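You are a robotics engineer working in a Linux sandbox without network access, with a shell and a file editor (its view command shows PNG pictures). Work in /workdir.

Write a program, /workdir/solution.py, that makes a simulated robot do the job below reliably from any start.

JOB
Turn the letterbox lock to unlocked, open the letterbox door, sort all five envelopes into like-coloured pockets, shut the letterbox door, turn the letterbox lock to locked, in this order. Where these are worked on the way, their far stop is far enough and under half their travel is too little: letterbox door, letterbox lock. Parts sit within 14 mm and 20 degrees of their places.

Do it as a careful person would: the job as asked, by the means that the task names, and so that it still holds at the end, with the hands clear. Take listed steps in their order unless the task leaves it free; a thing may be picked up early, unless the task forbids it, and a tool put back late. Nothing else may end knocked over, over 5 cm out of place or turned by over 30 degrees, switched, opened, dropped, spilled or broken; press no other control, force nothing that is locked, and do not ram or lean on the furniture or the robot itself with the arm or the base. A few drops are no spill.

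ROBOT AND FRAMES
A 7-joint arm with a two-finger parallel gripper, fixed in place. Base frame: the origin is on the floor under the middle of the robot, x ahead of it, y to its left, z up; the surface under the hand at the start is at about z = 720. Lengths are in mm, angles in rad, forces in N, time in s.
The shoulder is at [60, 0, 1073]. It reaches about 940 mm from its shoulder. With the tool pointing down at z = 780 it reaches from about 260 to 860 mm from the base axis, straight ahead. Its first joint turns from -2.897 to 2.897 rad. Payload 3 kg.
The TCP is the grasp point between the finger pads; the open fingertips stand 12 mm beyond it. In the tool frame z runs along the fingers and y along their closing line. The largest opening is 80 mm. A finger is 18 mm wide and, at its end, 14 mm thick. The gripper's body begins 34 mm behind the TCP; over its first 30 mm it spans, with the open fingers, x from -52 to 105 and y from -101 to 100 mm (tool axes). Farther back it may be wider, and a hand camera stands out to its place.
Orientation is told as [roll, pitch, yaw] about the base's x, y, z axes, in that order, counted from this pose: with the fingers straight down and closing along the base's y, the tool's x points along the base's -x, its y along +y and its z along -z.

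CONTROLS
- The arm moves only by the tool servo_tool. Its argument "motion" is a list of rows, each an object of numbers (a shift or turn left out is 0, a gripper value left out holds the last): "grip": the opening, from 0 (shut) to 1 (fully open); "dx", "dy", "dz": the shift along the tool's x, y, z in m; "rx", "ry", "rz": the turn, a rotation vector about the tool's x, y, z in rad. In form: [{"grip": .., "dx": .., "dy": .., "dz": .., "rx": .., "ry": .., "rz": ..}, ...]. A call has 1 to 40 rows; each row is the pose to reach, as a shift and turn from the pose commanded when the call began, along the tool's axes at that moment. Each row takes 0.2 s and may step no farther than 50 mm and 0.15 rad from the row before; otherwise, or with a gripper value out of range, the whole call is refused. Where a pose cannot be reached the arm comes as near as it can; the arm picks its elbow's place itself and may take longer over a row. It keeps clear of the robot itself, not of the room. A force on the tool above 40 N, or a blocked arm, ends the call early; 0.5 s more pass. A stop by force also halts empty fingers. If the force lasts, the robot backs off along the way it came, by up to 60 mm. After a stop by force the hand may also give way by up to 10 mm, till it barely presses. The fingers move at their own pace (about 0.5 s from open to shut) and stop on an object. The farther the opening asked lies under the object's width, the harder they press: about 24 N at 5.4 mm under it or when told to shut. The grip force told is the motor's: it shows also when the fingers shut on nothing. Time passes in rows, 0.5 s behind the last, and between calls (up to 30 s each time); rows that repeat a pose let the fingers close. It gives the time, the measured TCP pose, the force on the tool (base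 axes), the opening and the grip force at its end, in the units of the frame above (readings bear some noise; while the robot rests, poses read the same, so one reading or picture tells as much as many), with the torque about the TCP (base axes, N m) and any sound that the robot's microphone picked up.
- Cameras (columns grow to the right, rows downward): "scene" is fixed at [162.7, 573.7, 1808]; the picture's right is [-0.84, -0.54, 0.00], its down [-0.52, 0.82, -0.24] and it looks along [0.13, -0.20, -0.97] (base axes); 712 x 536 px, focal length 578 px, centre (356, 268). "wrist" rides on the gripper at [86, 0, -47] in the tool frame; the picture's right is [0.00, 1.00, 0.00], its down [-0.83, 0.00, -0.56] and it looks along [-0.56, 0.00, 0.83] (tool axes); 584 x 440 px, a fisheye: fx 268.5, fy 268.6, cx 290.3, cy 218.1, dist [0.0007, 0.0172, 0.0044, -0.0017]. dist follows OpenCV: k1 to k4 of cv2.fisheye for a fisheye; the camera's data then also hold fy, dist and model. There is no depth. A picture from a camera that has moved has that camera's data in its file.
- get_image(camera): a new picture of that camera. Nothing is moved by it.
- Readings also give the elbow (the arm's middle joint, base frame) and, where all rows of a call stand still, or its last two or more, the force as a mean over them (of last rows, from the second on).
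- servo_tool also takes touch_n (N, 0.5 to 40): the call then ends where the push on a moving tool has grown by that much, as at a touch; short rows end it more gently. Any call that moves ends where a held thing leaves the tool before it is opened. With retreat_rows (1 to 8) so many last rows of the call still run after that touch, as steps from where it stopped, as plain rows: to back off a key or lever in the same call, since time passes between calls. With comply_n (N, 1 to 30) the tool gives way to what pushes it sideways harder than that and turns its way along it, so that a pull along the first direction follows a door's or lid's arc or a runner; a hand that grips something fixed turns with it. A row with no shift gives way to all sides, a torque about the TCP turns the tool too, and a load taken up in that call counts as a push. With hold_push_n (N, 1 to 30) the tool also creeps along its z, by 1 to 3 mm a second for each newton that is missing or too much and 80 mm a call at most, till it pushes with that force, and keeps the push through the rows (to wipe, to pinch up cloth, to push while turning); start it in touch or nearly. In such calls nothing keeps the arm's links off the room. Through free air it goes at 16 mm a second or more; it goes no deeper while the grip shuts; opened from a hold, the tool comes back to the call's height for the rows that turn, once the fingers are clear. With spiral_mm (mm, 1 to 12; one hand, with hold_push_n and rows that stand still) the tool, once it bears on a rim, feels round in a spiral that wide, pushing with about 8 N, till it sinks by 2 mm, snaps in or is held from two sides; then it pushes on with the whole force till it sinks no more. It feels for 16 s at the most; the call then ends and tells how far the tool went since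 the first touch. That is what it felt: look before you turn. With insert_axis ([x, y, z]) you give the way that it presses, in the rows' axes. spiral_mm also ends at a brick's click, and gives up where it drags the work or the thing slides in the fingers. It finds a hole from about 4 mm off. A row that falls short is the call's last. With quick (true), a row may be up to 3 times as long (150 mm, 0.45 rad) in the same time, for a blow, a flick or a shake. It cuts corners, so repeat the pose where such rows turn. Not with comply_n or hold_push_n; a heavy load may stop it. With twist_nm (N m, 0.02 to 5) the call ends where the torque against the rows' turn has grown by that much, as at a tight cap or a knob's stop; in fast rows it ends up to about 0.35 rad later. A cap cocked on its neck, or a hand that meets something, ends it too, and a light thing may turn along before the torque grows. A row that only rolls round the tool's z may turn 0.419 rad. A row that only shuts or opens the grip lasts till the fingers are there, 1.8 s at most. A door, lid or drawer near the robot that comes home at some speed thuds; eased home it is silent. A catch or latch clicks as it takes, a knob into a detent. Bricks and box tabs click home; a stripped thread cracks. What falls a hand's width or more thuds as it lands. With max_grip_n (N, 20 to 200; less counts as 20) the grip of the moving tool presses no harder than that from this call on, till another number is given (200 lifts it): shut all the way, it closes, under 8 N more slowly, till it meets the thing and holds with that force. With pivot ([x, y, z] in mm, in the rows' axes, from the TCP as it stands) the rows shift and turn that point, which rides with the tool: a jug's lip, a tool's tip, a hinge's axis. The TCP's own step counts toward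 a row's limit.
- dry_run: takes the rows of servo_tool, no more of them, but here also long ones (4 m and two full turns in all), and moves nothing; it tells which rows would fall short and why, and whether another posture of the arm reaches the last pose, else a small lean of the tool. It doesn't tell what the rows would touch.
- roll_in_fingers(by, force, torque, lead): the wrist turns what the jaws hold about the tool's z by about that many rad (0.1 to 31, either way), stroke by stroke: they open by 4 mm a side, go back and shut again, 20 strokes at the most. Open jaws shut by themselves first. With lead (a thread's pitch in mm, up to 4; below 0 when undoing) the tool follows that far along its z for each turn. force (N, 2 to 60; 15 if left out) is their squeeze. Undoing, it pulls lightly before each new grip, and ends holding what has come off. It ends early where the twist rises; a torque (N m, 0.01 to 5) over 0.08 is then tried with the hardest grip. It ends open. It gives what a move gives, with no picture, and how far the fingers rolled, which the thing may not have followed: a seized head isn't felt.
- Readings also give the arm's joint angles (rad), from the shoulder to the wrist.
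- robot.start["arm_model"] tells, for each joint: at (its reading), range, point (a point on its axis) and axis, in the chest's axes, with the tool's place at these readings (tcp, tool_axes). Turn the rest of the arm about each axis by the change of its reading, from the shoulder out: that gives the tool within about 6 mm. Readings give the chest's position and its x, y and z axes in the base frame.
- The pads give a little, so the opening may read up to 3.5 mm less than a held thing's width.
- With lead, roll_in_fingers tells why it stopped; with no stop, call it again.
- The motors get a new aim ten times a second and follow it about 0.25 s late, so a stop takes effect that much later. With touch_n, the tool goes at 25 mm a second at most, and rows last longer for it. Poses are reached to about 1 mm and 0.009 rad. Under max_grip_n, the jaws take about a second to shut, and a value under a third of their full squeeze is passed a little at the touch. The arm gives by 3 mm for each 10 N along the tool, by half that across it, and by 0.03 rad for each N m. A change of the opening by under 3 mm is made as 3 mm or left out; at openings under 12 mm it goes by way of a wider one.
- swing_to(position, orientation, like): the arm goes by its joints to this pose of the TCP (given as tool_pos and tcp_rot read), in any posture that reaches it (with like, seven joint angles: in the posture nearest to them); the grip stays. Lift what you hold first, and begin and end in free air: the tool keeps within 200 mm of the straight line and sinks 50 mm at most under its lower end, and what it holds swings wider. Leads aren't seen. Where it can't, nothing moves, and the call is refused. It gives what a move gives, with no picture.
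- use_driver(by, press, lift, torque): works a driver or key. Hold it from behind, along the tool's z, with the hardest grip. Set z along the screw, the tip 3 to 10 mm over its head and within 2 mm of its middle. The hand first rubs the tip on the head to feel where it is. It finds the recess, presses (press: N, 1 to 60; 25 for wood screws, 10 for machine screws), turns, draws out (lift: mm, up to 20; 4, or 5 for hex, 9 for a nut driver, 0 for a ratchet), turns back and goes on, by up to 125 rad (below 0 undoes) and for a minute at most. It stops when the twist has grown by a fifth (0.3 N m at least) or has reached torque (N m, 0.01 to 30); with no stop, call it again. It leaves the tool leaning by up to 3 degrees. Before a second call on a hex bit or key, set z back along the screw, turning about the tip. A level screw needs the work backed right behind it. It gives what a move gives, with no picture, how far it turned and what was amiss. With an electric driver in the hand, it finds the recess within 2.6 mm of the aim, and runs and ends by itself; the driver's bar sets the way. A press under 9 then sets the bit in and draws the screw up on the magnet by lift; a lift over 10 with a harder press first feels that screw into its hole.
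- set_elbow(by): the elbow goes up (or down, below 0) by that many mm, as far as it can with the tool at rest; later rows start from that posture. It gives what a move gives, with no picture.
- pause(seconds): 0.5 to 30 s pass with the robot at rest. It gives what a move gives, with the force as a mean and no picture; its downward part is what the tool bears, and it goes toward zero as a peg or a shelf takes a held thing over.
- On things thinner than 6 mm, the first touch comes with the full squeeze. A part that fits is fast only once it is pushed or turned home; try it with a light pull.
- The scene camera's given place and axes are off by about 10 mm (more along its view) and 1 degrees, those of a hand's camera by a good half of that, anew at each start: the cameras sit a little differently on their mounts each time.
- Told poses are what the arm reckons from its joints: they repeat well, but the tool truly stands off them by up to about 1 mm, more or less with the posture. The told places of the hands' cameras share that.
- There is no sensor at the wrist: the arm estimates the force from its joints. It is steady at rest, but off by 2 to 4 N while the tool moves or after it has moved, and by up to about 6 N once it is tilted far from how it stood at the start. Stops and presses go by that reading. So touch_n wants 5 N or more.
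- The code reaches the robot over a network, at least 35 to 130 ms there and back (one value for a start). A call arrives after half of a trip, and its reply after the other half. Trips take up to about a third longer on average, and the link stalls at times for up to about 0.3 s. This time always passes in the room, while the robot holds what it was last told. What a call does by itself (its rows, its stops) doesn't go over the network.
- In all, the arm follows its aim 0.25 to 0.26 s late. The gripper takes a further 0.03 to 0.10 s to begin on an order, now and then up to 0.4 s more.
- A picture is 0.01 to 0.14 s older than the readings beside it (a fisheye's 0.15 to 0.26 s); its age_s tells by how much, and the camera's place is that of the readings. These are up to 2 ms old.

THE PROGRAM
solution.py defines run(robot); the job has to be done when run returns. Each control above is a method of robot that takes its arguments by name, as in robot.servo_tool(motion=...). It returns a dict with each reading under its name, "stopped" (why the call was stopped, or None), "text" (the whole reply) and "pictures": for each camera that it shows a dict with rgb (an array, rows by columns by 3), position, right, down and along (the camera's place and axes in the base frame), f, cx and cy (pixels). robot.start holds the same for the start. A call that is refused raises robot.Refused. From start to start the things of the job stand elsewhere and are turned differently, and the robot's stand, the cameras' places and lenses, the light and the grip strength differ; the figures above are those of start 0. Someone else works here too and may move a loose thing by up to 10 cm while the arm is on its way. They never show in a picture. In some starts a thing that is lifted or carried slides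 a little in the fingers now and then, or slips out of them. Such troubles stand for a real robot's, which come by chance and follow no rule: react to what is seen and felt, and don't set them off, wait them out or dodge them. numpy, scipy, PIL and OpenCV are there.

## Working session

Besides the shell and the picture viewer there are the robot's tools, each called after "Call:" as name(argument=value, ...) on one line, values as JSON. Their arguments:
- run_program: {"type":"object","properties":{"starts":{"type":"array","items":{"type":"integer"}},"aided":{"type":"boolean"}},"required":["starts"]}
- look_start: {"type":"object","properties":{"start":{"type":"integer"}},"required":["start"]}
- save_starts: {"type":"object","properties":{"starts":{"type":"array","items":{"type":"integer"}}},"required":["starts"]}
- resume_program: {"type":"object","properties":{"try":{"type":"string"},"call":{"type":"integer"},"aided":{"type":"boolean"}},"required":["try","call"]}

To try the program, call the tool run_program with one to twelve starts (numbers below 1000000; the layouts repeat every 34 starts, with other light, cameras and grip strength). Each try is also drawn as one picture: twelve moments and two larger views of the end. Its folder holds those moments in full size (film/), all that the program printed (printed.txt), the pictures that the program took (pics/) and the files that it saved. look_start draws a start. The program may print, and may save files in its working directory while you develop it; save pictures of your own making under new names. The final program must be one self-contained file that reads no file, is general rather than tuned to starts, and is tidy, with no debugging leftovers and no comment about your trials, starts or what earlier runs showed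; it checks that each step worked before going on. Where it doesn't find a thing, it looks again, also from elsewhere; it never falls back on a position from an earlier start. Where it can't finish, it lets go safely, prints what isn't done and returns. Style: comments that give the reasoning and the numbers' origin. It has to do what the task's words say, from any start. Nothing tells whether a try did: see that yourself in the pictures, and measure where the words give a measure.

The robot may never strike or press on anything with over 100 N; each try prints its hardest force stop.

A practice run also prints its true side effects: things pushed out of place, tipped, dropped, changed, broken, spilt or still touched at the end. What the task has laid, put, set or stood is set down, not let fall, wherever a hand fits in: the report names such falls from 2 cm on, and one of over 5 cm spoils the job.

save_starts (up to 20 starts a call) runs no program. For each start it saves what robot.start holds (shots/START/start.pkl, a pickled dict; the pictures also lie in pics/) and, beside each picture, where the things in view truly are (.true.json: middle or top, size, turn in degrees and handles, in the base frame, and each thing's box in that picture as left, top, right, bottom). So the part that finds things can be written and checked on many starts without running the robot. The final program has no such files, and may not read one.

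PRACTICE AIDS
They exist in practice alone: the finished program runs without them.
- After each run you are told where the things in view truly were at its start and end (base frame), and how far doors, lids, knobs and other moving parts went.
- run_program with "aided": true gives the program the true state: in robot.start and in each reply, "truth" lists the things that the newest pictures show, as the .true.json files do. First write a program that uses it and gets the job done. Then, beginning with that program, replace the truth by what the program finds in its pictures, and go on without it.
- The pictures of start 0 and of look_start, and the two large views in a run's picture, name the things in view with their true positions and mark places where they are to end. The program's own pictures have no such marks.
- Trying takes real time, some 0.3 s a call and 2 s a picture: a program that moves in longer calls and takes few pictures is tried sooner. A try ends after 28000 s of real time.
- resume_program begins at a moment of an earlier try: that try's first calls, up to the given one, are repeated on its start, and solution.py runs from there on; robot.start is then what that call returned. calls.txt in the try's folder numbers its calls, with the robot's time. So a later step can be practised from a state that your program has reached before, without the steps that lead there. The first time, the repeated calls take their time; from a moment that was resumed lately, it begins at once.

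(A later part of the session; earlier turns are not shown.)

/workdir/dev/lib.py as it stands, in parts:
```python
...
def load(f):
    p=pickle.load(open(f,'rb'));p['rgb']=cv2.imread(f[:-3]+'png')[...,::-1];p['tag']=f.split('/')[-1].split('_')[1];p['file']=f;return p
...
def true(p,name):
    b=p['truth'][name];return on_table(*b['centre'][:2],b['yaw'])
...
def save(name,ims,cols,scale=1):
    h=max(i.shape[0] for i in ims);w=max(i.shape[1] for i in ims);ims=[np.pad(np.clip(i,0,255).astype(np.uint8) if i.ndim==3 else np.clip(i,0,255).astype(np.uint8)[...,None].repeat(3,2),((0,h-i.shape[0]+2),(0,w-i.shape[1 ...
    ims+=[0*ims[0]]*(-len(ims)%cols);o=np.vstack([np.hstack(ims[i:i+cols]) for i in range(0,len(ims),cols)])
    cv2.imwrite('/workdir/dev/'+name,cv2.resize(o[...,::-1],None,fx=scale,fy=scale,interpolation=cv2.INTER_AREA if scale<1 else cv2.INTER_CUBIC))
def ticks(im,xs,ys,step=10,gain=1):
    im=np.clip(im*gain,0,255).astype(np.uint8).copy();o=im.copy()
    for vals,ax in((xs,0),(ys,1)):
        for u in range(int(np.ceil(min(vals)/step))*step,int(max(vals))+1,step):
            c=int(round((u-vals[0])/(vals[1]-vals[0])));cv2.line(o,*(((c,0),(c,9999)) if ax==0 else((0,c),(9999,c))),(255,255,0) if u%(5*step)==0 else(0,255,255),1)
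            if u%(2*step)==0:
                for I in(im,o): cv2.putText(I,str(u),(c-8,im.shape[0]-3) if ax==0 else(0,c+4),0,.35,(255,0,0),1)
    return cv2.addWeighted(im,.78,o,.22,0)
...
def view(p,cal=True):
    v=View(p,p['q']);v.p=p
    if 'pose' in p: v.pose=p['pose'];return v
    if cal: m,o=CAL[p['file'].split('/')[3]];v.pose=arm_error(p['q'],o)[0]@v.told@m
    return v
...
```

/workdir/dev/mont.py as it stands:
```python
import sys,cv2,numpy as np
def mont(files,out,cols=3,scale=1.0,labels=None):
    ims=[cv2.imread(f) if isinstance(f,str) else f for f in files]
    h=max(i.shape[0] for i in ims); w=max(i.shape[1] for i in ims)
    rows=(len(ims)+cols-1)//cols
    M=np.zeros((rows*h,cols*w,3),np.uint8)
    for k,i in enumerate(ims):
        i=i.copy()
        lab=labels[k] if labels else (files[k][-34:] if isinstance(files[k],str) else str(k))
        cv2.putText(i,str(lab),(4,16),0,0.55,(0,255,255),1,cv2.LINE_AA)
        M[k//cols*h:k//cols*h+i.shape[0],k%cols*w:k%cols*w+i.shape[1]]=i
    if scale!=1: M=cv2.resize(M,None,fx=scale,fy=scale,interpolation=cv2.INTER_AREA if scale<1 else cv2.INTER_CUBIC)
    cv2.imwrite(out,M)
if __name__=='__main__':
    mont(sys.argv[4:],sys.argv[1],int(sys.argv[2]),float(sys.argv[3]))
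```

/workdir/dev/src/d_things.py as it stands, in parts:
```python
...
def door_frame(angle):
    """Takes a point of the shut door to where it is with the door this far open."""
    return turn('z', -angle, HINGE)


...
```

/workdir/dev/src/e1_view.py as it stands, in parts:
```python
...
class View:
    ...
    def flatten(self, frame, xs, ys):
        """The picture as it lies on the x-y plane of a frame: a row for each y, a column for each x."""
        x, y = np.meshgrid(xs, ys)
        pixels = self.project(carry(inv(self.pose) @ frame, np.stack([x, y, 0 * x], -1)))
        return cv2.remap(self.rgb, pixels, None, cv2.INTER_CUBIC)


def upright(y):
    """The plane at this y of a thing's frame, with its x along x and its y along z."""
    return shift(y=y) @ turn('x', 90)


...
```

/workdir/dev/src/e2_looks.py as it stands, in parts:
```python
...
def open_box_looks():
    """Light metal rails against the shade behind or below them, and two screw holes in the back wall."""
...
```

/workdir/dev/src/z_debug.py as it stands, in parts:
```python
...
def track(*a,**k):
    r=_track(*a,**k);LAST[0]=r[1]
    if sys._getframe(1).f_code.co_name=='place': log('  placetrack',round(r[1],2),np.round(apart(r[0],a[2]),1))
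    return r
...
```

```bash
cd /workdir/dev; cat src/g_job.py
```

```text
# ------------------------------------------------------------------ the job

# Where to look from: for the whole desk azimuth and pitch, for the letterbox a pose of the hand.
DESK_VIEWS = ((50, 72), (10, 78), (30, 90), (70, 72), (-20, 78), (35, 62))
FRONT_VIEWS = (((10, -170, 245), 0, 52, 0), ((70, -165, 245), 25, 52, 0), ((20, -220, 290), 5, 52, 0))
# The calibration needs the door seen with the wrist turned every way.
DOOR_VIEWS = (((90, -150, 240), 35, 52, 0), ((20, -170, 250), -20, 45, -75), ((0, -140, 230), 0, 50, -40),
              ((-90, -150, 240), -35, 52, 0), ((0, -140, 230), 0, 50, 40), ((-20, -170, 250), 20, 45, 75),
              ((0, -200, 270), 0, 38, 180))
# Ratings that count as a find: above what chance gives in a search of the whole desk, or nearby.
FOUND = {BOX: 0.82, RACK: 0.8, STAND: 0.72}
SEEN = {BOX: 0.52, RACK: 0.36, STAND: 0.36}
LETTER_TILTS = (20, 0, 35, 48)
CARD_GRIPS = [edge_grip(along, GRIP_DEPTH, 0) for along in (0, -45, 45, -85, 85)]


class Job:
    def __init__(self, robot):
        self.robot, self.arm = robot, Arm(robot)
        self.mount = np.eye(4)           # from the wrist camera's told pose to its true one
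        self.at = {}                     # the frames of the letterbox, the rack and the stand
        self.door, self.key, self.key_out = 0.0, LOCKED, 0.0
        self.letter = LETTER_AT_BACK     # in the letterbox's frame
        self.untaken = list(POCKETS)     # envelopes that are still in the stand or the letterbox
        self.in_rack = []
        self.side = None                 # the way that the envelopes are to lean in the rack
        self.held = None                 # the hand in the frame of the held envelope's top edge

    # -------------------------------------------------------------- getting about

    def obstacles(self, *worked):
        """With things to be worked on named, the hand or its fingers may come close to those."""
        def near(name, part):
            return part if name in worked else NONE

        box, rack, stand = self.at[BOX], self.at[RACK], self.at[STAND]
        out = [block(shift(), (-2000, -2000, 0), (2000, 2000, TABLE + (0 if worked else 50)),
                     FINGERS if worked else NONE),    # on the way, stay above small things on the desk
               block(box, (-108, -50, 0), (108, 50, BOX_TOP), near(BOX, FLANGE)),
               block(rack, (-128, -86, 0), (128, 86, 10), near(RACK, FINGERS)),
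               block(stand, (-118, -58, 0), (118, 58, STAND_TOP), near(STAND, FINGERS))]
        if 'door' not in worked:    # its leaf, the hood behind its slot, and its lock
            out += [block(box @ door_frame(self.door), low, high, near(BOX, FLANGE)) for low, high in (
                ((-92, -50, 14), (92, -39, 278)), ((-92, -50, 245), (92, -24, 278)), ((47, -74, 100), (71, -20, 155)))]
        for colour, y, rim in zip(POCKETS, POCKET_Y.values(), POCKET_RIM.values()):
            out.append(block(rack, (-124, y - 10, 0), (124, y + 10, rim), near(RACK, FINGERS)))
            if colour in self.in_rack:
                out.append(block(rack @ shift(0, y, rim - POCKET_DEPTH / 2) @ turn('x', -11 * self.side), (-115, -4, 0),
                                 (115, 4, size_of(colour)[1] - POCKET_DEPTH / 2), near(RACK, FINGERS)))
        for colour in self.untaken:
            out.append(block(stand @ card_in_slot(colour), (-111, -3, -CARD[1]), (111, 3, 0), near(STAND, FINGERS))
                       if colour in SLOTS else
                       block(box @ self.letter, (-LETTER[1], -LETTER[0], -2), (0, 0, 2), near(BOX, FLANGE)))
        return out

    def enter(self, name, strokes, *worked, enough=3.5):
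        """Goes to the start of the best of these strokes, given in a thing's frame; gives its index."""
        _, i, q = self.arm.choose([self.at[name] @ np.array(s) for s in strokes], self.obstacles(*worked), enough)
        if q is None:
            raise Trouble('the %s is out of reach' % name)
        self.arm.travel(q, self.obstacles())
        return i

    def move(self, name, poses, step, **options):
        return self.arm.move(self.at[name] @ np.array(poses), step, **options)

    # -------------------------------------------------------------- looking

    def look(self):
        """The arm follows 0.26 s late and a picture is up to 0.26 s old, hence the pause."""
        self.arm.reply = self.robot.pause(seconds=0.7)
        view = View(self.robot.get_image(camera='wrist')['pictures']['wrist'], self.arm.joints)
        view.pose = self.arm.error @ view.told @ self.mount
        return view

    def looks(self, name):
        if name == BOX:
            return door_front_looks() if self.door < 60 else open_box_looks()
        return rack_looks() if name == RACK else stand_looks([c for c in SLOTS if c in self.untaken])

    def survey(self):
        """Finds the three things anywhere on the desk, from above the tallest of them."""
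        arm = self.arm
        arm.move([raised(arm.pose, max(0, TABLE + BOX_TOP + 140 - arm.pose[2, 3]))])
        low = [block(shift(), (-2000, -2000, 0), (2000, 2000, TABLE + BOX_TOP + 18))]
        best = dict.fromkeys(FOUND, 0)
        for n, (azimuth, pitch) in enumerate(DESK_VIEWS):
            q = arm.choose([[turn('z', azimuth - 90) @ hand((0, 400, 1200), 0, pitch, 0)]], low, 0)[2]
            if q is None:
                continue
            arm.travel(q, low)
            view = self.look()
            for name in best:
                frame, rating = fit([view], self.looks(name)[0], on_table(550, 300, 0), (350, 550, 0, 0, 0, 180), 150000)
                if rating > best[name]:
                    self.at[name], best[name] = frame, rating
            missing = [name for name in best if best[name] < FOUND[name]]
            if n and not missing:
                return
        raise Trouble('not found: the ' + ', the '.join(missing))

    def calibrate(self):
        """The camera is told to within 8 mm only, and the strokes on the letterbox need 2."""
        arm = self.arm
        arm.grip(80)
        views = []
        for pose in FRONT_VIEWS[:1] + DOOR_VIEWS:
            q = arm.choose([[self.at[BOX] @ hand(*pose)]], self.obstacles(), 0)[2]
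            if q is not None:
                arm.travel(q, self.obstacles())
                views.append(self.look())
                if len(views) == 1:
                    self.at[BOX] = fit(views, self.looks(BOX)[0], self.at[BOX], (120, 120, 0, 0, 0, 30), 30000)[0]
        self.mount, arm.offsets, box, misfit = calibration(views, self.at[BOX])
        for view in views:
            view.pose = arm_error(view.joints, arm.offsets)[0] @ view.told @ self.mount
        self.at[BOX], rating = fit(views, self.looks(BOX)[1], box, (25, 0, 4, 0, 0, 0), 1000)
        if misfit > 0.5 or rating < SEEN[BOX]:
            raise Trouble('the pictures of the letterbox door disagree')

    def find_things(self):
        self.survey()
        self.calibrate()
        self.locate(RACK)
        self.locate(STAND)

    def measure(self, name, *views):
        """Corrects a thing's frame by these pictures; gives by how much its ends have moved."""
        was = self.at[name]
        by_panel = name == BOX and self.door < 60
        frame, rating = track(views, self.looks(name), was @ door_frame(self.door * by_panel), 3 * (name == BOX))
        if rating < SEEN[name]:
            raise Trouble('the %s is not seen' % name)
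        if by_panel:
            # With the hinge where it was, a panel at another angle is the door's doing, not the box's.
            angle = yaw_of(inv(frame) @ was)
            if np.linalg.norm(carry(frame, HINGE) - carry(was, HINGE)) < 8 and abs(angle - self.door) > 3:
                self.door = max(angle, 0.0)
            frame = frame @ door_frame(-self.door)
        self.at[name] = frame
        ends = grid((-110, 110), 0, 0)
        return np.linalg.norm(carry(frame, ends) - carry(was, ends), axis=1).max()

    def confirm(self, name, *views):
        """The last look before a stroke. A thing that has been moved needs a new plan."""
        if self.measure(name, *views) > 15:
            raise Trouble('the %s has been moved' % name)

    def views_of(self, name):
        """Measures a thing from one place after another, and yields the pictures that show it."""
        if name == BOX:
            places = [[door_frame(self.door * (self.door < 60)) @ hand(*pose)] for pose in FRONT_VIEWS]
        else:
            height = 380 if len(self.arm.load) else 280
            places = [[turn('z', yaw + flip) @ hand((0, -back, height), 0, pitch, 0)
                       for pitch, back in ((90, 30), (75, 80), (60, 130)) for flip in (0, 180)] for yaw in (90, 0, 50)]
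        if not len(self.arm.load):
            self.arm.grip(80)    # open fingers hide least
        for poses in places:
            q = self.arm.choose([[self.at[name] @ T] for T in poses], self.obstacles(), 3.6)[2]
            if q is not None:
                self.arm.travel(q, self.obstacles())
                view = self.look()
                with suppress(Trouble):
                    self.measure(name, view)
                    yield view

    def locate(self, name):
        for view in self.views_of(name):
            return view
        raise Trouble('the %s is not seen' % name)

    # -------------------------------------------------------------- key and door

    def see_key(self):
        """From in front of the key: measures the door by its panel, and the key's angle."""
        self.arm.grip(80)
        view = self.look()
        self.confirm(BOX, view)
        home = self.at[BOX] @ door_frame(self.door) @ shift(*KEY)
        key, rating = fit([view], key_looks(), home @ turn('y', 45), (3, 2, 3, 0, 70, 0))
        # It can only be drawn at 'locked', and then hangs about 11 mm out of the lock.
        drawn, better = fit([view], key_looks(), home @ shift(0, -11, -2), (5, 3, 3, 0, 12, 0))
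        if max(rating, better) < 0.6:
            raise Trouble('the key is not seen in its place')
        normal = (inv(home) @ key)[:3, 2]
        self.key, self.key_out = np.degrees(np.arctan2(normal[0], normal[2])), 0.0
        if better > rating + 0.01:
            self.key, self.key_out = LOCKED, -(inv(home) @ drawn)[1, 3]

    def work_key(self, stroke):
        self.arm.grip(24)
        self.move(BOX, stroke[:2], 8)
        self.arm.grip(0)
        if not 3 < self.arm.opening < 9:    # the bow is 6 thick, and the pads give a little
            raise Trouble('the fingers did not get the key by its faces')
        self.move(BOX, stroke[2:-1], 5)
        self.arm.grip(24)
        self.move(BOX, stroke[-1:], 8)

    def set_lock(self, target):
        """In one stroke or, where the wrist runs out of travel, in two."""
        for _ in range(5):
            self.locate(BOX)
            if abs(self.key - target) < 6:
                return
            if self.door > 0:
                self.swing_door(0)
            ends = (target, 45) if abs(target - self.key) > 70 else (target,)
            options = [(slant, end) for end in ends for slant in SLANTS]
            slant, end = options[self.enter(BOX, [key_stroke(s, self.key, e) for s, e in options], BOX, enough=3.3)]
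            self.see_key()
            self.work_key(key_stroke(slant, self.key, end, self.key_out))
            self.see_key()
        raise Trouble('the key stays at %.0f degrees' % self.key)

    def open_door(self):
        if self.door < AJAR - 10:
            slant = SLANTS[self.enter(BOX, [pull_stroke(s, self.door, self.key) for s in SLANTS], BOX, enough=3.3)]
            self.see_key()
            self.work_key(pull_stroke(slant, self.door, self.key))
            self.door = AJAR
            self.see_key()
            if self.door < AJAR - 10:
                raise Trouble('the door did not follow the key')
        self.swing_door(DOOR_STOP)

    def swing_door(self, target):
        """Pushes the door to one of its stops, aiming a degree past it, and sees that it is there."""
        if self.door > 60:
            self.locate(BOX)
        for _ in range(3):
            end = target + np.sign(target - self.door)
            strokes = [push_stroke(self.door, end, flip, tilt) for tilt in (0, 10, 20) for flip in (0, 180)]
            self.arm.grip(0)
            stroke = strokes[self.enter(BOX, strokes, BOX, 'door')]
            self.move(BOX, stroke[:2], 12)
            self.move(BOX, stroke[2:-4], 8)
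            self.move(BOX, stroke[-4:-1], 3)    # eased home
            self.move(BOX, stroke[-1:], 20)
            self.door = target
            view = self.locate(BOX)
            if target:
                door, rating = fit([view], door_back_looks(), self.at[BOX] @ door_frame(90), (0, 0, 0, 0, 0, 25), 300, HINGE)
                if rating < 0.33:
                    raise Trouble('the open door is not seen')
                self.door = yaw_of(inv(door) @ self.at[BOX])
            if abs(self.door - target) < 3:
                self.door = target
                return
        raise Trouble('the door stays at %.0f degrees' % self.door)

    # -------------------------------------------------------------- taking the envelopes

    def check_hold(self, colour):
        """The letter is so thin that the pads' give can hide it from the reading of the opening."""
        looks = line(grid((0, 10), 0, (18, 24, 30)), 12 * Y, 0.6 * COLOURS[colour])
        if self.arm.opening < 0.1 and fit([self.look()], looks, self.arm.pose, (0, 3, 0, 6, 0, 0), 200)[1] < 0.7:
            self.arm.load = ()
            raise Trouble('it is not in the fingers')

    def take_card(self, colour):
        arm = self.arm
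        overview = self.locate(STAND)

        def strokes(card, held):
            return [draw_stroke(card @ turn('z', flip), held) for flip in (0, 180)]

        # By the middle of its top edge, unless the arm reaches the slot or the pocket badly so.
        best, held = 0, None
        for grip in CARD_GRIPS:
            merit = min(arm.choose(strokes(self.at[STAND] @ card_in_slot(colour), grip), self.obstacles(STAND), 3.6)[0],
                        self.best_way_in(colour, [grip])[0]) - abs(grip[0, 3]) / 200
            if merit > best:
                best, held = merit, grip
            if merit > 2.6:
                break
        if held is None:
            raise Trouble('its slot or its pocket is out of reach')
        arm.grip(15)    # leaves 8 mm to this card and as much to the next ones
        which = self.enter(STAND, strokes(card_in_slot(colour), held), STAND, enough=9)
        views = [overview, self.look()]
        self.confirm(STAND, *views)
        card, rating = fit(views, card_looks(colour), self.at[STAND] @ card_in_slot(colour), (3, 0, 0, 16, 0, 1),
                           1000, (0, 0, CARD_PIVOT - CARD_TOP))
        if rating < 0.5:
            raise Trouble('it is not seen in its slot')
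        stroke = strokes(card, held)[which]
        arm.move(stroke[:2], 20)
        if arm.move(stroke[2:5], 5, touch_n=10):
            raise Trouble('the fingers came down on something')
        arm.grip(0)
        self.check_hold(colour)
        arm.move(stroke[5:6], 5)
        arm.move(stroke[6:], 20)
        self.check_hold(colour)
        self.untaken.remove(colour)
        self.held, arm.load = held, envelope_outline(CARD, held)

    def see_letter(self, *views):
        """Measures the letter in the box; gives whether it is tipped."""
        fits = [fit(views, letter_looks(), self.at[BOX] @ T, spread, 6000, (-LETTER[1] / 2, -LETTER[0] / 2, 0))
                for T, spread in ((LETTER_AT_BACK, (45, 5, 10, 5, 8, 4)), (LETTER_TIPPED, (12, 5, 10, 6, 8, 4)))]
        letter, rating = max(fits, key=lambda found: found[1])
        if rating < 0.5:
            raise Trouble('it is not seen standing in the letterbox')
        self.letter = inv(self.at[BOX]) @ letter
        return letter is fits[1][0]

    def take_letter(self):
        arm = self.arm
        views = [self.locate(BOX)]
        if not self.see_letter(*views):
            parts = hook_stroke()
            self.enter(BOX, [[T for poses, _ in parts for T in poses]], BOX)
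            self.confirm(BOX, views[0], self.look())
            self.letter = LETTER_TIPPED
            for poses, step in parts:
                self.move(BOX, poses, step)
            views = [self.look(), self.locate(BOX)]
            if not self.see_letter(*views):
                raise Trouble('it has fallen back')
        ends = ((80, -140, 130), (120, -135, 150), (60, -140, 60))
        end = ends[self.enter(BOX, [sum(pinch_stroke(self.letter, end), []) for end in ends], BOX, enough=3.3)]
        if not self.see_letter(*views, self.look()):
            raise Trouble('it has fallen back')
        way_in, way_out = pinch_stroke(self.letter, end)
        arm.grip(64)    # any wider, and the outer finger meets the door
        self.move(BOX, way_in[:2], 10)
        self.move(BOX, way_in[2:], 4)
        arm.grip(14)
        arm.grip(0)
        self.move(BOX, way_out[:5], 6)
        self.move(BOX, way_out[5:], 15)
        self.check_hold('brown')
        self.untaken.remove('brown')
        self.held = None
        arm.load = envelope_outline(LETTER, letter_grip(62))

    def steepen_grip(self):
        """Held as it comes out of the box, the letter would bring the hand down on the rack."""
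        arm = self.arm
        load, arm.load = arm.load, ()
        try:
            tilt = LETTER_TILTS[self.best_way_in('brown', [letter_grip(t) for t in LETTER_TILTS])[1] or 0]
            # The corner rests between two slots of the empty stand, which gives the wrist room.
            strokes = [turn('z', yaw) @ shift(30, 0, STAND_TOP) @ np.array(steepening_stroke(tilt))
                       for yaw in (20, 160, -20, -160, 50, 130, -50, -130)]
            _, i, q = arm.choose([self.at[STAND] @ s for s in strokes], self.obstacles('desk'), 3.6)
        finally:
            arm.load = load
        if q is None:
            raise Trouble('the stand is out of reach')
        arm.travel(q, self.obstacles())
        self.confirm(STAND, self.look())
        stroke = strokes[i]
        self.move(STAND, [stroke[0], raised(stroke[1], 25)], 15)
        self.move(STAND, stroke[1:-1], 5)
        self.held, arm.load = letter_grip(tilt), envelope_outline(LETTER, letter_grip(tilt))
        self.move(STAND, stroke[-1:], 12)

    # -------------------------------------------------------------- into the rack

    def best_way_in(self, colour, grips):
        """The merit, the grip's index and the last arguments of pocket_stroke that suit the arm best."""
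        best = (0, None, None)
        for short in (0, 16, 32):
            leans = (7, 10, 12.5) if colour in SLOTS or self.side < 0 else (-7, -10, 7, 12.5)
            ways = [(flip, self.side * lean, short) for lean in leans for flip in (0, 180)]
            for n, held in enumerate(grips):
                strokes = [self.at[RACK] @ np.array(pocket_stroke(colour, held, *way)) for way in ways]
                merit, i, _ = self.arm.choose(strokes, self.obstacles(RACK), 3.4)
                if merit - short / 40 > best[0]:
                    best = (merit - short / 40, n, ways[i])
                if merit > 3.4:
                    break
            if best[0] > 2.2:
                break
        return best

    def choose_side(self):
        """The cards all lean the same way: the one that leaves most room at the rack's two ends."""
        merits = {}
        for self.side in (-1, 1):
            self.in_rack = list(SLOTS)
            worst = self.best_way_in('brown', [letter_grip(t) for t in LETTER_TILTS])[0]
            for colour, self.in_rack in (('red', []), ('teal', POCKETS[1:-1])):
                worst = min(worst, self.best_way_in(colour, CARD_GRIPS)[0])
            merits[self.side] = worst
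            if worst > 3.2:
                break
        self.in_rack, self.side = [], max(merits, key=merits.get)

    def place(self, colour):
        arm = self.arm
        way = self.best_way_in(colour, [self.held])[2]
        if way is None:
            raise Trouble('its pocket is out of reach')
        stroke = pocket_stroke(colour, self.held, *way)
        self.enter(RACK, [stroke], RACK)
        # The envelope hides much of the rack, so this picture only tells whether that has been moved.
        frame, rating = track([self.look()], self.looks(RACK), self.at[RACK])
        if rating > SEEN[RACK] and apart(frame, self.at[RACK])[0] > 15:
            self.locate(RACK)
            raise Trouble('the rack has been moved')
        self.check_hold(colour)
        # If it catches on an end of the pocket, it has slid in the fingers: try it either way along.
        for along in (0, 7, -7):
            poses = self.at[RACK] @ shift(along * np.cos(np.radians(way[0]))) @ np.array(stroke)
            arm.move(poses[1:2], 15)
            if not arm.move(poses[2:-2], 4, touch_n=10):
                arm.move(poses[-2:-1], 4, touch_n=8)    # it is past the rim: a touch now is the floor
                break
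            self.lift(45)
        else:
            raise Trouble('it does not go into its pocket')
        arm.load = ()
        self.in_rack.append(colour)
        arm.grip(10)    # no wider, or the fingers push the envelopes beside it
        arm.move([drawn_back(arm.pose, 45)], 8)
        arm.move(poses[-1:], 25)

    def in_pocket(self, colour):
        """Seen from above, a far top corner of a sorted envelope stands out past its pocket's end."""
        length, height = size_of(colour)
        for view in self.views_of(RACK):
            middle = self.at[RACK] @ shift(0, POCKET_Y[colour], POCKET_RIM[colour] - POCKET_DEPTH / 2)
            for end in (-1, 1):
                corner = grid(end * (length / 2 - np.arange(3, 16, 4)), 0, height - POCKET_DEPTH / 2 - np.array([2, 6]))
                looks = line(corner, 8 * Y, 0.6 * COLOURS[colour])
                if end * (inv(middle) @ view.pose)[0, 3] < 30 and fit([view], looks, middle, (5, 0, 0, 15, 0, 0), 400)[1] > 0.55:
                    return True
        return False

    def sort(self, colour):
        """Goes on from wherever an earlier attempt has left this envelope."""
        if self.side is None:
            self.choose_side()
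        if colour in self.untaken:
            self.take_card(colour) if colour in SLOTS else self.take_letter()
        if len(self.arm.load):
            if self.held is None:
                self.steepen_grip()
            self.place(colour)
        if not self.in_pocket(colour):
            raise Trouble('it is not seen in its pocket')

    # -------------------------------------------------------------- when a step fails

    def lift(self, by):
        """Takes the held envelope up in its own plane, which is square to the tool's y."""
        normal = self.arm.pose[:3, 1]
        self.arm.move([shift(*by * (Z - normal[2] * normal)) @ self.arm.pose], 8)

    def back_off(self):
        """Gets the hand out into free air, the way its fingers point."""
        arm = self.arm
        if not len(arm.load) and arm.opening < 20:
            arm.grip(arm.opening + 12)
        for _ in range(3):
            if len(self.at) < 3 or clearance(arm.joints, self.obstacles(), arm.load)[0, 1:-2].min() > 20:
                return
            self.lift(45) if len(arm.load) else arm.move([drawn_back(arm.pose, 45)], 8)

    def put_down(self):
        """Lowers an envelope that can't be sorted till it touches, and only then lets go."""
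        arm = self.arm
        if len(arm.load):
            arm.move([raised(arm.pose, TABLE - carry(arm.pose, arm.load)[:, 2].min())], 5, touch_n=6)
            arm.load = ()
            arm.grip(20)
            arm.move([drawn_back(arm.pose, 60)], 8)

    def attempt(self, step, *arguments):
        """Gives None once the step has worked, or else what went wrong the last time."""
        for _ in range(4):
            try:
                return step(*arguments)
            except (Trouble, self.robot.Refused) as trouble:
                reason = str(trouble)
            with suppress(Trouble, self.robot.Refused):
                self.back_off()
        with suppress(Trouble, self.robot.Refused):
            self.put_down()
        return reason


def run(robot):
    job = Job(robot)
    # The pockets are filled from the low side up, so that each envelope leans over ones already in.
    # The letter is last, because it needs the empty stand to be turned on.
    steps = [('find the things', job.find_things), ('unlock the letterbox', job.set_lock, UNLOCKED),
             ('open the door', job.open_door)]
    steps += [('sort the %s envelope' % colour, job.sort, colour) for colour in POCKETS[1:] + POCKETS[:1]]
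    steps += [('shut the door', job.swing_door, 0), ('lock the letterbox', job.set_lock, LOCKED)]
    for n, (what, step, *arguments) in enumerate(steps):
        reason = job.attempt(step, *arguments)
        if reason:
            print('Not done: %s (%s).' % (what, reason))
            # One envelope gone astray holds up nothing else, unless it is still in the door's way.
            if step != job.sort or arguments == ['brown'] and 'brown' in job.untaken:
                print('Not begun: %s.' % (', '.join(later[0] for later in steps[n + 1:]) or 'nothing'))
                return
```

```bash
cd /workdir/dev; cat lib.py; cat rep.py; cat y7.py; cat off.py; ls ../runs | tail -12; grep -n "door" ../runs/041_start40/log.txt | tail -30 | cut -c1-200
```

```text
import sys,glob,pickle,time,os
for f in 'a_base b_plan c_arm d_things e1_view e2_looks f_strokes g_job'.split(): exec(open(f'/workdir/dev/src/{f}.py').read())
from mont import mont
np.set_printoptions(precision=1,suppress=True,linewidth=200)
def load(f):
    p=pickle.load(open(f,'rb'));p['rgb']=cv2.imread(f[:-3]+'png')[...,::-1];p['tag']=f.split('/')[-1].split('_')[1];p['file']=f;return p
def pics(run,tag='*',cam='wrist'): return [load(f) for f in sorted(glob.glob(f'/workdir/runs/{run}/v*_{tag}_{cam}.pkl'))]
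def true(p,name):
    b=p['truth'][name];return on_table(*b['centre'][:2],b['yaw'])
RUNS=sorted({f.split('/')[3] for f in glob.glob('/workdir/runs/0*/v0[89]_door6_wrist.pkl')})
def save(name,ims,cols,scale=1):
    h=max(i.shape[0] for i in ims);w=max(i.shape[1] for i in ims);ims=[np.pad(np.clip(i,0,255).astype(np.uint8) if i.ndim==3 else np.clip(i,0,255).astype(np.uint8)[...,None].repeat(3,2),((0,h-i.shape[0]+2),(0,w-i.shape[1]+2),(0,0))) for i in ims]
    ims+=[0*ims[0]]*(-len(ims)%cols);o=np.vstack([np.hstack(ims[i:i+cols]) for i in range(0,len(ims),cols)])
    cv2.imwrite('/workdir/dev/'+name,cv2.resize(o[...,::-1],None,fx=scale,fy=scale,interpolation=cv2.INTER_AREA if scale<1 else cv2.INTER_CUBIC))
def ticks(im,xs,ys,step=10,gain=1):
    im=np.clip(im*gain,0,255).astype(np.uint8).copy();o=im.copy()
    for vals,ax in((xs,0),(ys,1)):
        for u in range(int(np.ceil(min(vals)/step))*step,int(max(vals))+1,step):
            c=int(round((u-vals[0])/(vals[1]-vals[0])));cv2.line(o,*(((c,0),(c,9999)) if ax==0 else((0,c),(9999,c))),(255,255,0) if u%(5*step)==0 else(0,255,255),1)
            if u%(2*step)==0:
                for I in(im,o): cv2.putText(I,str(u),(c-8,im.shape[0]-3) if ax==0 else(0,c+4),0,.35,(255,0,0),1)
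    return cv2.addWeighted(im,.78,o,.22,0)
CAL=pickle.load(open('/workdir/dev/cal.pkl','rb')) if os.path.exists('/workdir/dev/cal.pkl') else {}
def view(p,cal=True):
    v=View(p,p['q']);v.p=p
    if 'pose' in p: v.pose=p['pose'];return v
    if cal: m,o=CAL[p['file'].split('/')[3]];v.pose=arm_error(p['q'],o)[0]@v.told@m
    return v
def px(v,T,pts): return v.project(carry(inv(v.pose)@T,pts))
"""compact report of run folders"""
import sys,glob,re,numpy as np
for d in sorted(sum((glob.glob(f'/workdir/runs/{a}*') for a in sys.argv[1:]),[])):
    try: L=open(d+'/log.txt').read().split('\n')
    except OSError: print(d,'no log');continue
    def nums(l): return [float(x) for x in re.findall(r'-?\d+\.?\d*',l)]
    o=d.split('/')[-1]
    for n in('letterbox','rack','stand'):
        M=[nums(l) for l in L if l.startswith('  measure '+n)];E=np.array([m[2:6] for m in M if len(m)==7])
        if M: o+=f' |{n[:3]} q{min(m[0] for m in M):.2f} mv{max(m[1] for m in M[1:] or M):.0f}'+(f' e{np.abs(E).max(0).round(1).tolist()}'.replace(' ','').replace('e',' e') if len(E) else '')
    for k in('see_key','take_card','in_pocket','swing_door'):
        q=[nums(l)[0] for l in L if l.startswith('  fit '+k)][::1+(k=='see_key')]
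        if q: o+=f' {k[-4:]}{min(q):.2f}'
    o+=' keys '+' '.join(l.split()[-1] for l in L if l.startswith('  see_key'))
    print(o)
    print('    ',*[re.sub(r'\s+',' ',l.strip())[:130] for l in L if l.startswith(('  calibrate','END'))],*[re.sub(r'\s+',' ',l[17:]) for l in L if l.startswith('  see_letter True')][-1:],sep=' | ')
    for l in [l.replace('the force on the tool changed by as much as was asked; the commanded pose now lie','touch').replace('; the commanded pose is now the measured one','') for l in L]:
        if l.startswith(('TROUBLE','STOP','REFUSED','SOUND')): print('    ',l[:170])
exec(open('lib.py').read())
ims=[]
for a in sys.argv[1:]:
    r,ns=a.split(':')
    for n in ns.split(','):
        p=load(glob.glob(f'/workdir/runs/{r}/v{int(n):02d}_*.pkl')[0]);im=p['rgb'].copy();cv2.putText(im,r[9:]+' '+n+' '+p['tag'][-22:],(5,20),0,.7,(255,255,0),2);ims.append(im)
save('m1.png',ims,4,0.75)
exec(open('/workdir/dev/lib.py').read())
import layouts,sys
from multiprocessing import Pool
class R:
    start={'joint angles':[1.335,0.012,0.014,2.231,0.0,0.899,1.351],'tool_pos':[175.3,513.5,1006.3],'tcp_rot':[0,0,0],'opening':80}
def job(s):
    l=layouts.poses(s);j=Job(R);j.at={n:on_table(*l[k][:2],np.degrees(l[k][2])) for n,k in((BOX,'box'),(RACK,'rack'),(STAND,'stand'))};j.door=112;return j
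040_start26
040_start38
041_start23
041_start25
041_start26
041_start29
041_start38
041_start39
041_start40
041_start41
041_start42
041_start43
59:  work_key t172 op23.5 box[362.0, 727.0, 866.0] -73.0 0 door 30.2 lock 89.0
60:look v18_opendoor-seekey t175 op80.0 box[362.0, 727.0, 866.0] -73.0 0 door 30.2 lock 89.0
61:  measure letterbox q0.61 moved 4.9 err[ 1.1 -1.2 -0.2] -2.0 door 30.0
65:  enter open_door.swing_door 2
66:look v19_opendoor-swingdoor-locate-viewsof t217 op79.8 box[360.0, 727.0, 866.0] -75.0 0 door 112.0 lock 89.0
67:  measure letterbox q0.79 moved 2.7 err[-0.7  0.8 -0.2] -0.6 door 112.0
68:  fit swing_door 0.32
69:TROUBLE open_door swing_door the open door is not seen 0.32
70:look v20_opendoor-swingdoor-locate-viewsof t221 op79.8 box[360.0, 727.0, 866.0] -75.0 0 door 112.0 lock 89.0
71:  measure letterbox q0.80 moved 1.4 err[-0.1  1.1  0. ] -0.1 door 112.0
72:  enter open_door.swing_door 4
73:look v21_opendoor-swingdoor-locate-viewsof t251 op79.8 box[360.0, 727.0, 866.0] -75.0 0 door 112.0 lock 89.0
74:  measure letterbox q0.81 moved 0.7 err[-0.1  0.7  0.3] -0.3 door 112.0
75:  fit swing_door 0.3
76:TROUBLE open_door swing_door the open door is not seen 0.3
77:look v22_opendoor-swingdoor-locate-viewsof t255 op79.8 box[360.0, 727.0, 866.0] -75.0 0 door 112.0 lock 89.0
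78:  measure letterbox q0.82 moved 0.3 err[-0.1  0.9  0.3] -0.4 door 112.0
79:  enter open_door.swing_door 4
80:look v23_opendoor-swingdoor-locate-viewsof t283 op80.0 box[360.0, 727.0, 866.0] -75.0 0 door 112.0 lock 89.0
81:  measure letterbox q0.79 moved 0.6 err[-0.4  0.6  0.6] -0.4 door 112.0
82:  fit swing_door 0.33
83:TROUBLE open_door swing_door the open door is not seen 0.33
84:look v24_opendoor-swingdoor-locate-viewsof t287 op80.0 box[360.0, 727.0, 866.0] -75.0 0 door 112.0 lock 89.0
85:  measure letterbox q0.80 moved 1.4 err[0.  1.  0.3] -0.0 door 112.0
86:  enter open_door.swing_door 4
87:look v25_opendoor-swingdoor-locate-viewsof t317 op80.0 box[360.0, 727.0, 866.0] -75.0 0 door 112.0 lock 89.0
88:  measure letterbox q0.83 moved 2.0 err[-0.5  0.6  0.2] -0.8 door 112.0
89:  fit swing_door 0.3
90:TROUBLE open_door swing_door the open door is not seen 0.3
91:END t317 op80.0 box[360.0, 727.0, 866.0] -75.0 0 door 112.0 lock 89.0 cpu 26
```

```bash
cd /workdir/dev; cat > d1.py <<'E'
exec(open('lib.py').read())
fs=sorted(glob.glob('/workdir/runs/0[34]*/v*_opendoor-swingdoor-locate-viewsof_wrist.pkl'))
print(len(fs))
ims=[];seen=set()
for f in fs[::-1]:
    r=f.split('/')[3]
    if r in seen: continue
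    seen.add(r);p=load(f);im=p['rgb'].copy();cv2.putText(im,r,(5,20),0,.7,(255,255,0),2);ims.append(im)
save('m1.png',ims[:9],3,1)
print(len(seen))
E
python d1.py
```

```text
20
10
```

View /workdir/dev/m1.png

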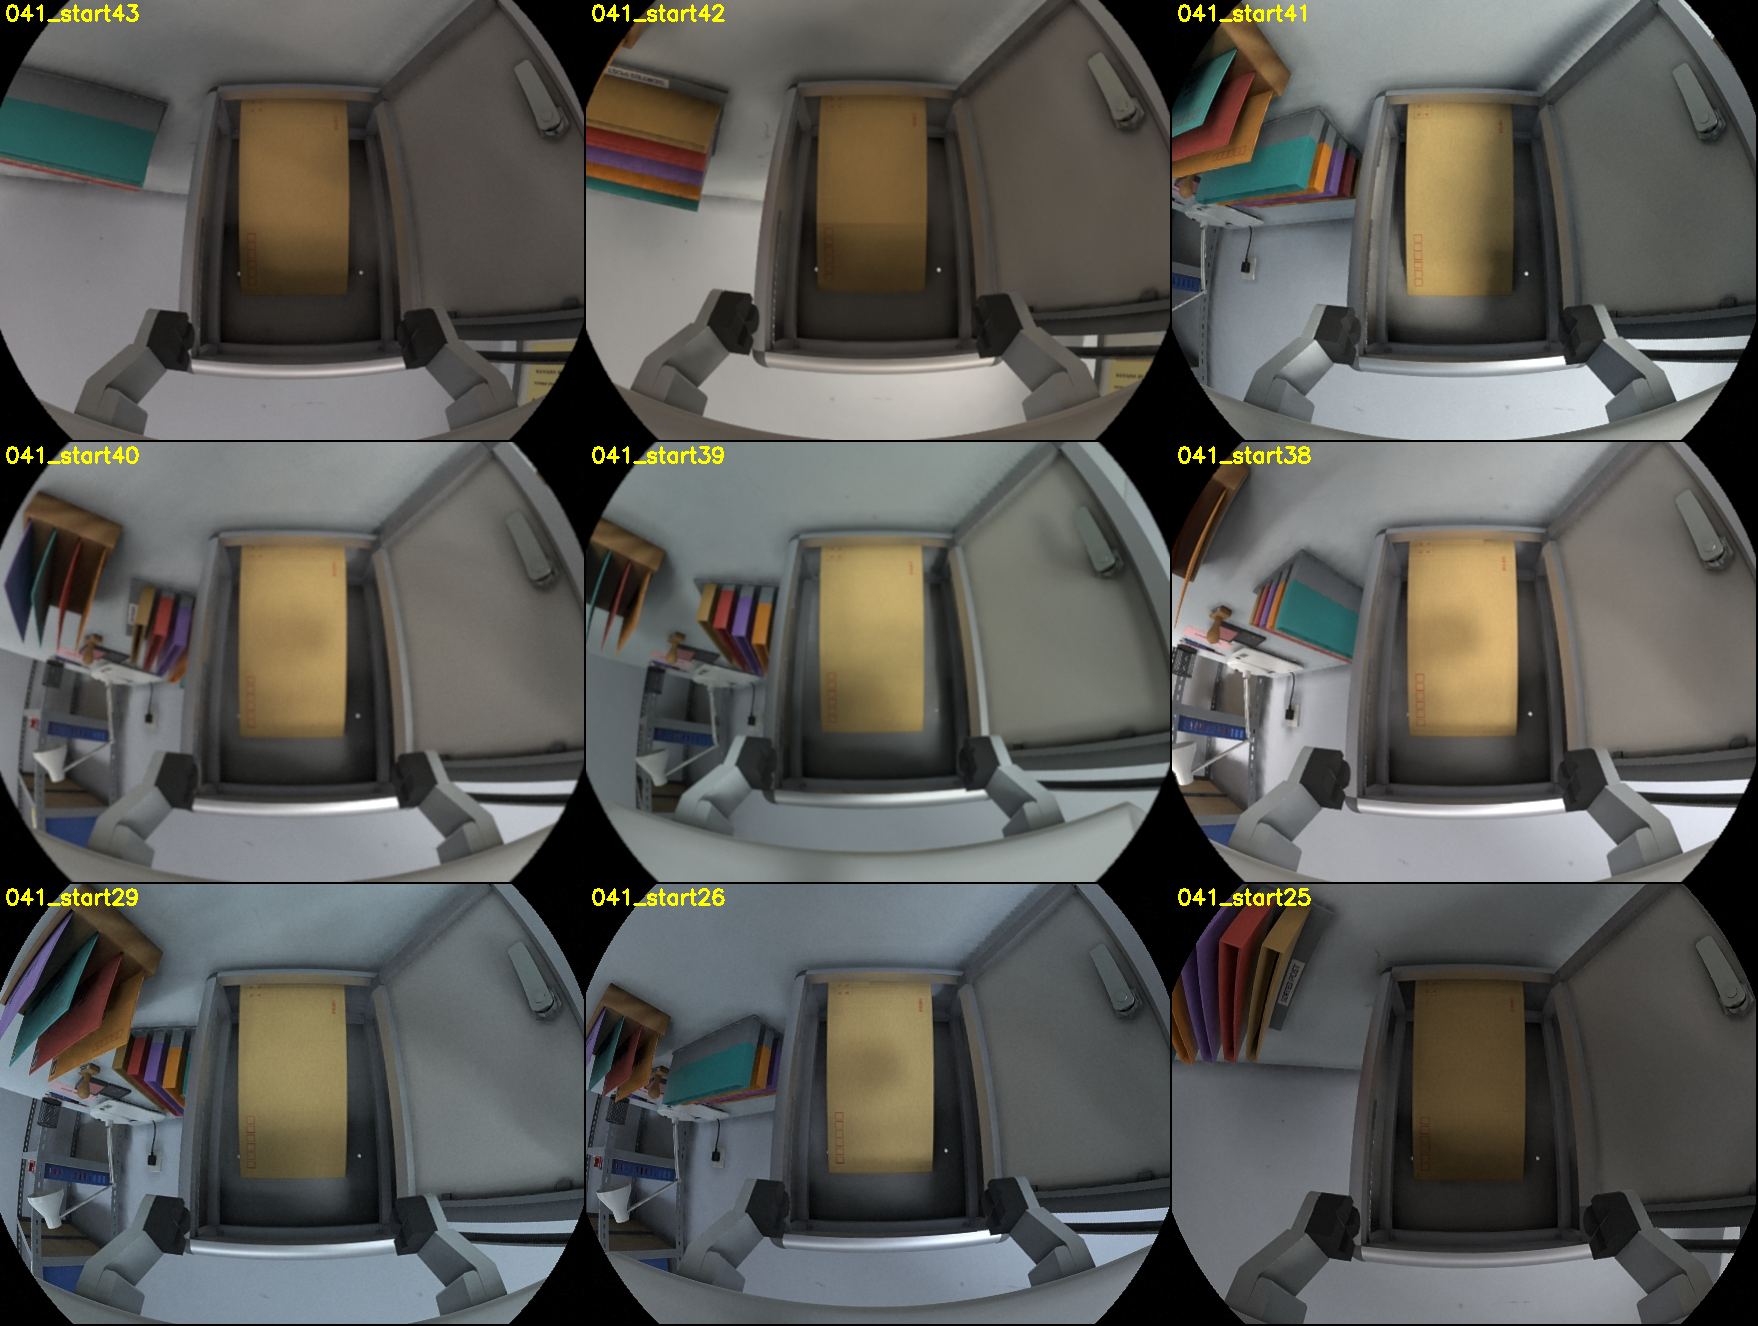

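```bash
cd /workdir/dev; cat > d1.py <<'E'
exec(open('lib.py').read())
fs=sorted(glob.glob('/workdir/runs/0[34]*/v*_opendoor-swingdoor*_wrist.pkl'))
ims=[];seen=set()
xs,zs=np.arange(-100,110,.6),np.arange(300,-10,-.6)
for f in fs[::-1]:
    r=f.split('/')[3]
    if r in seen: continue
    seen.add(r);p=load(f);v=view(p);B=true(p,'letterbox');B=track([v],open_box_looks(),B,3)[0]
    d=p['truth']['letterbox door']['now']
    im=v.flatten(B@door_frame(d)@upright(-39.5),xs,zs);im=ticks(im,xs,zs,20,150/np.median(im[100:300,50:200]));cv2.putText(im,r+' %.0f'%d,(5,20),0,.6,(255,255,0),2);ims.append(im)
    if len(ims)==10: break
save('m1.png',ims,5,1)
E
python d1.py
```

```text
(no output)
```

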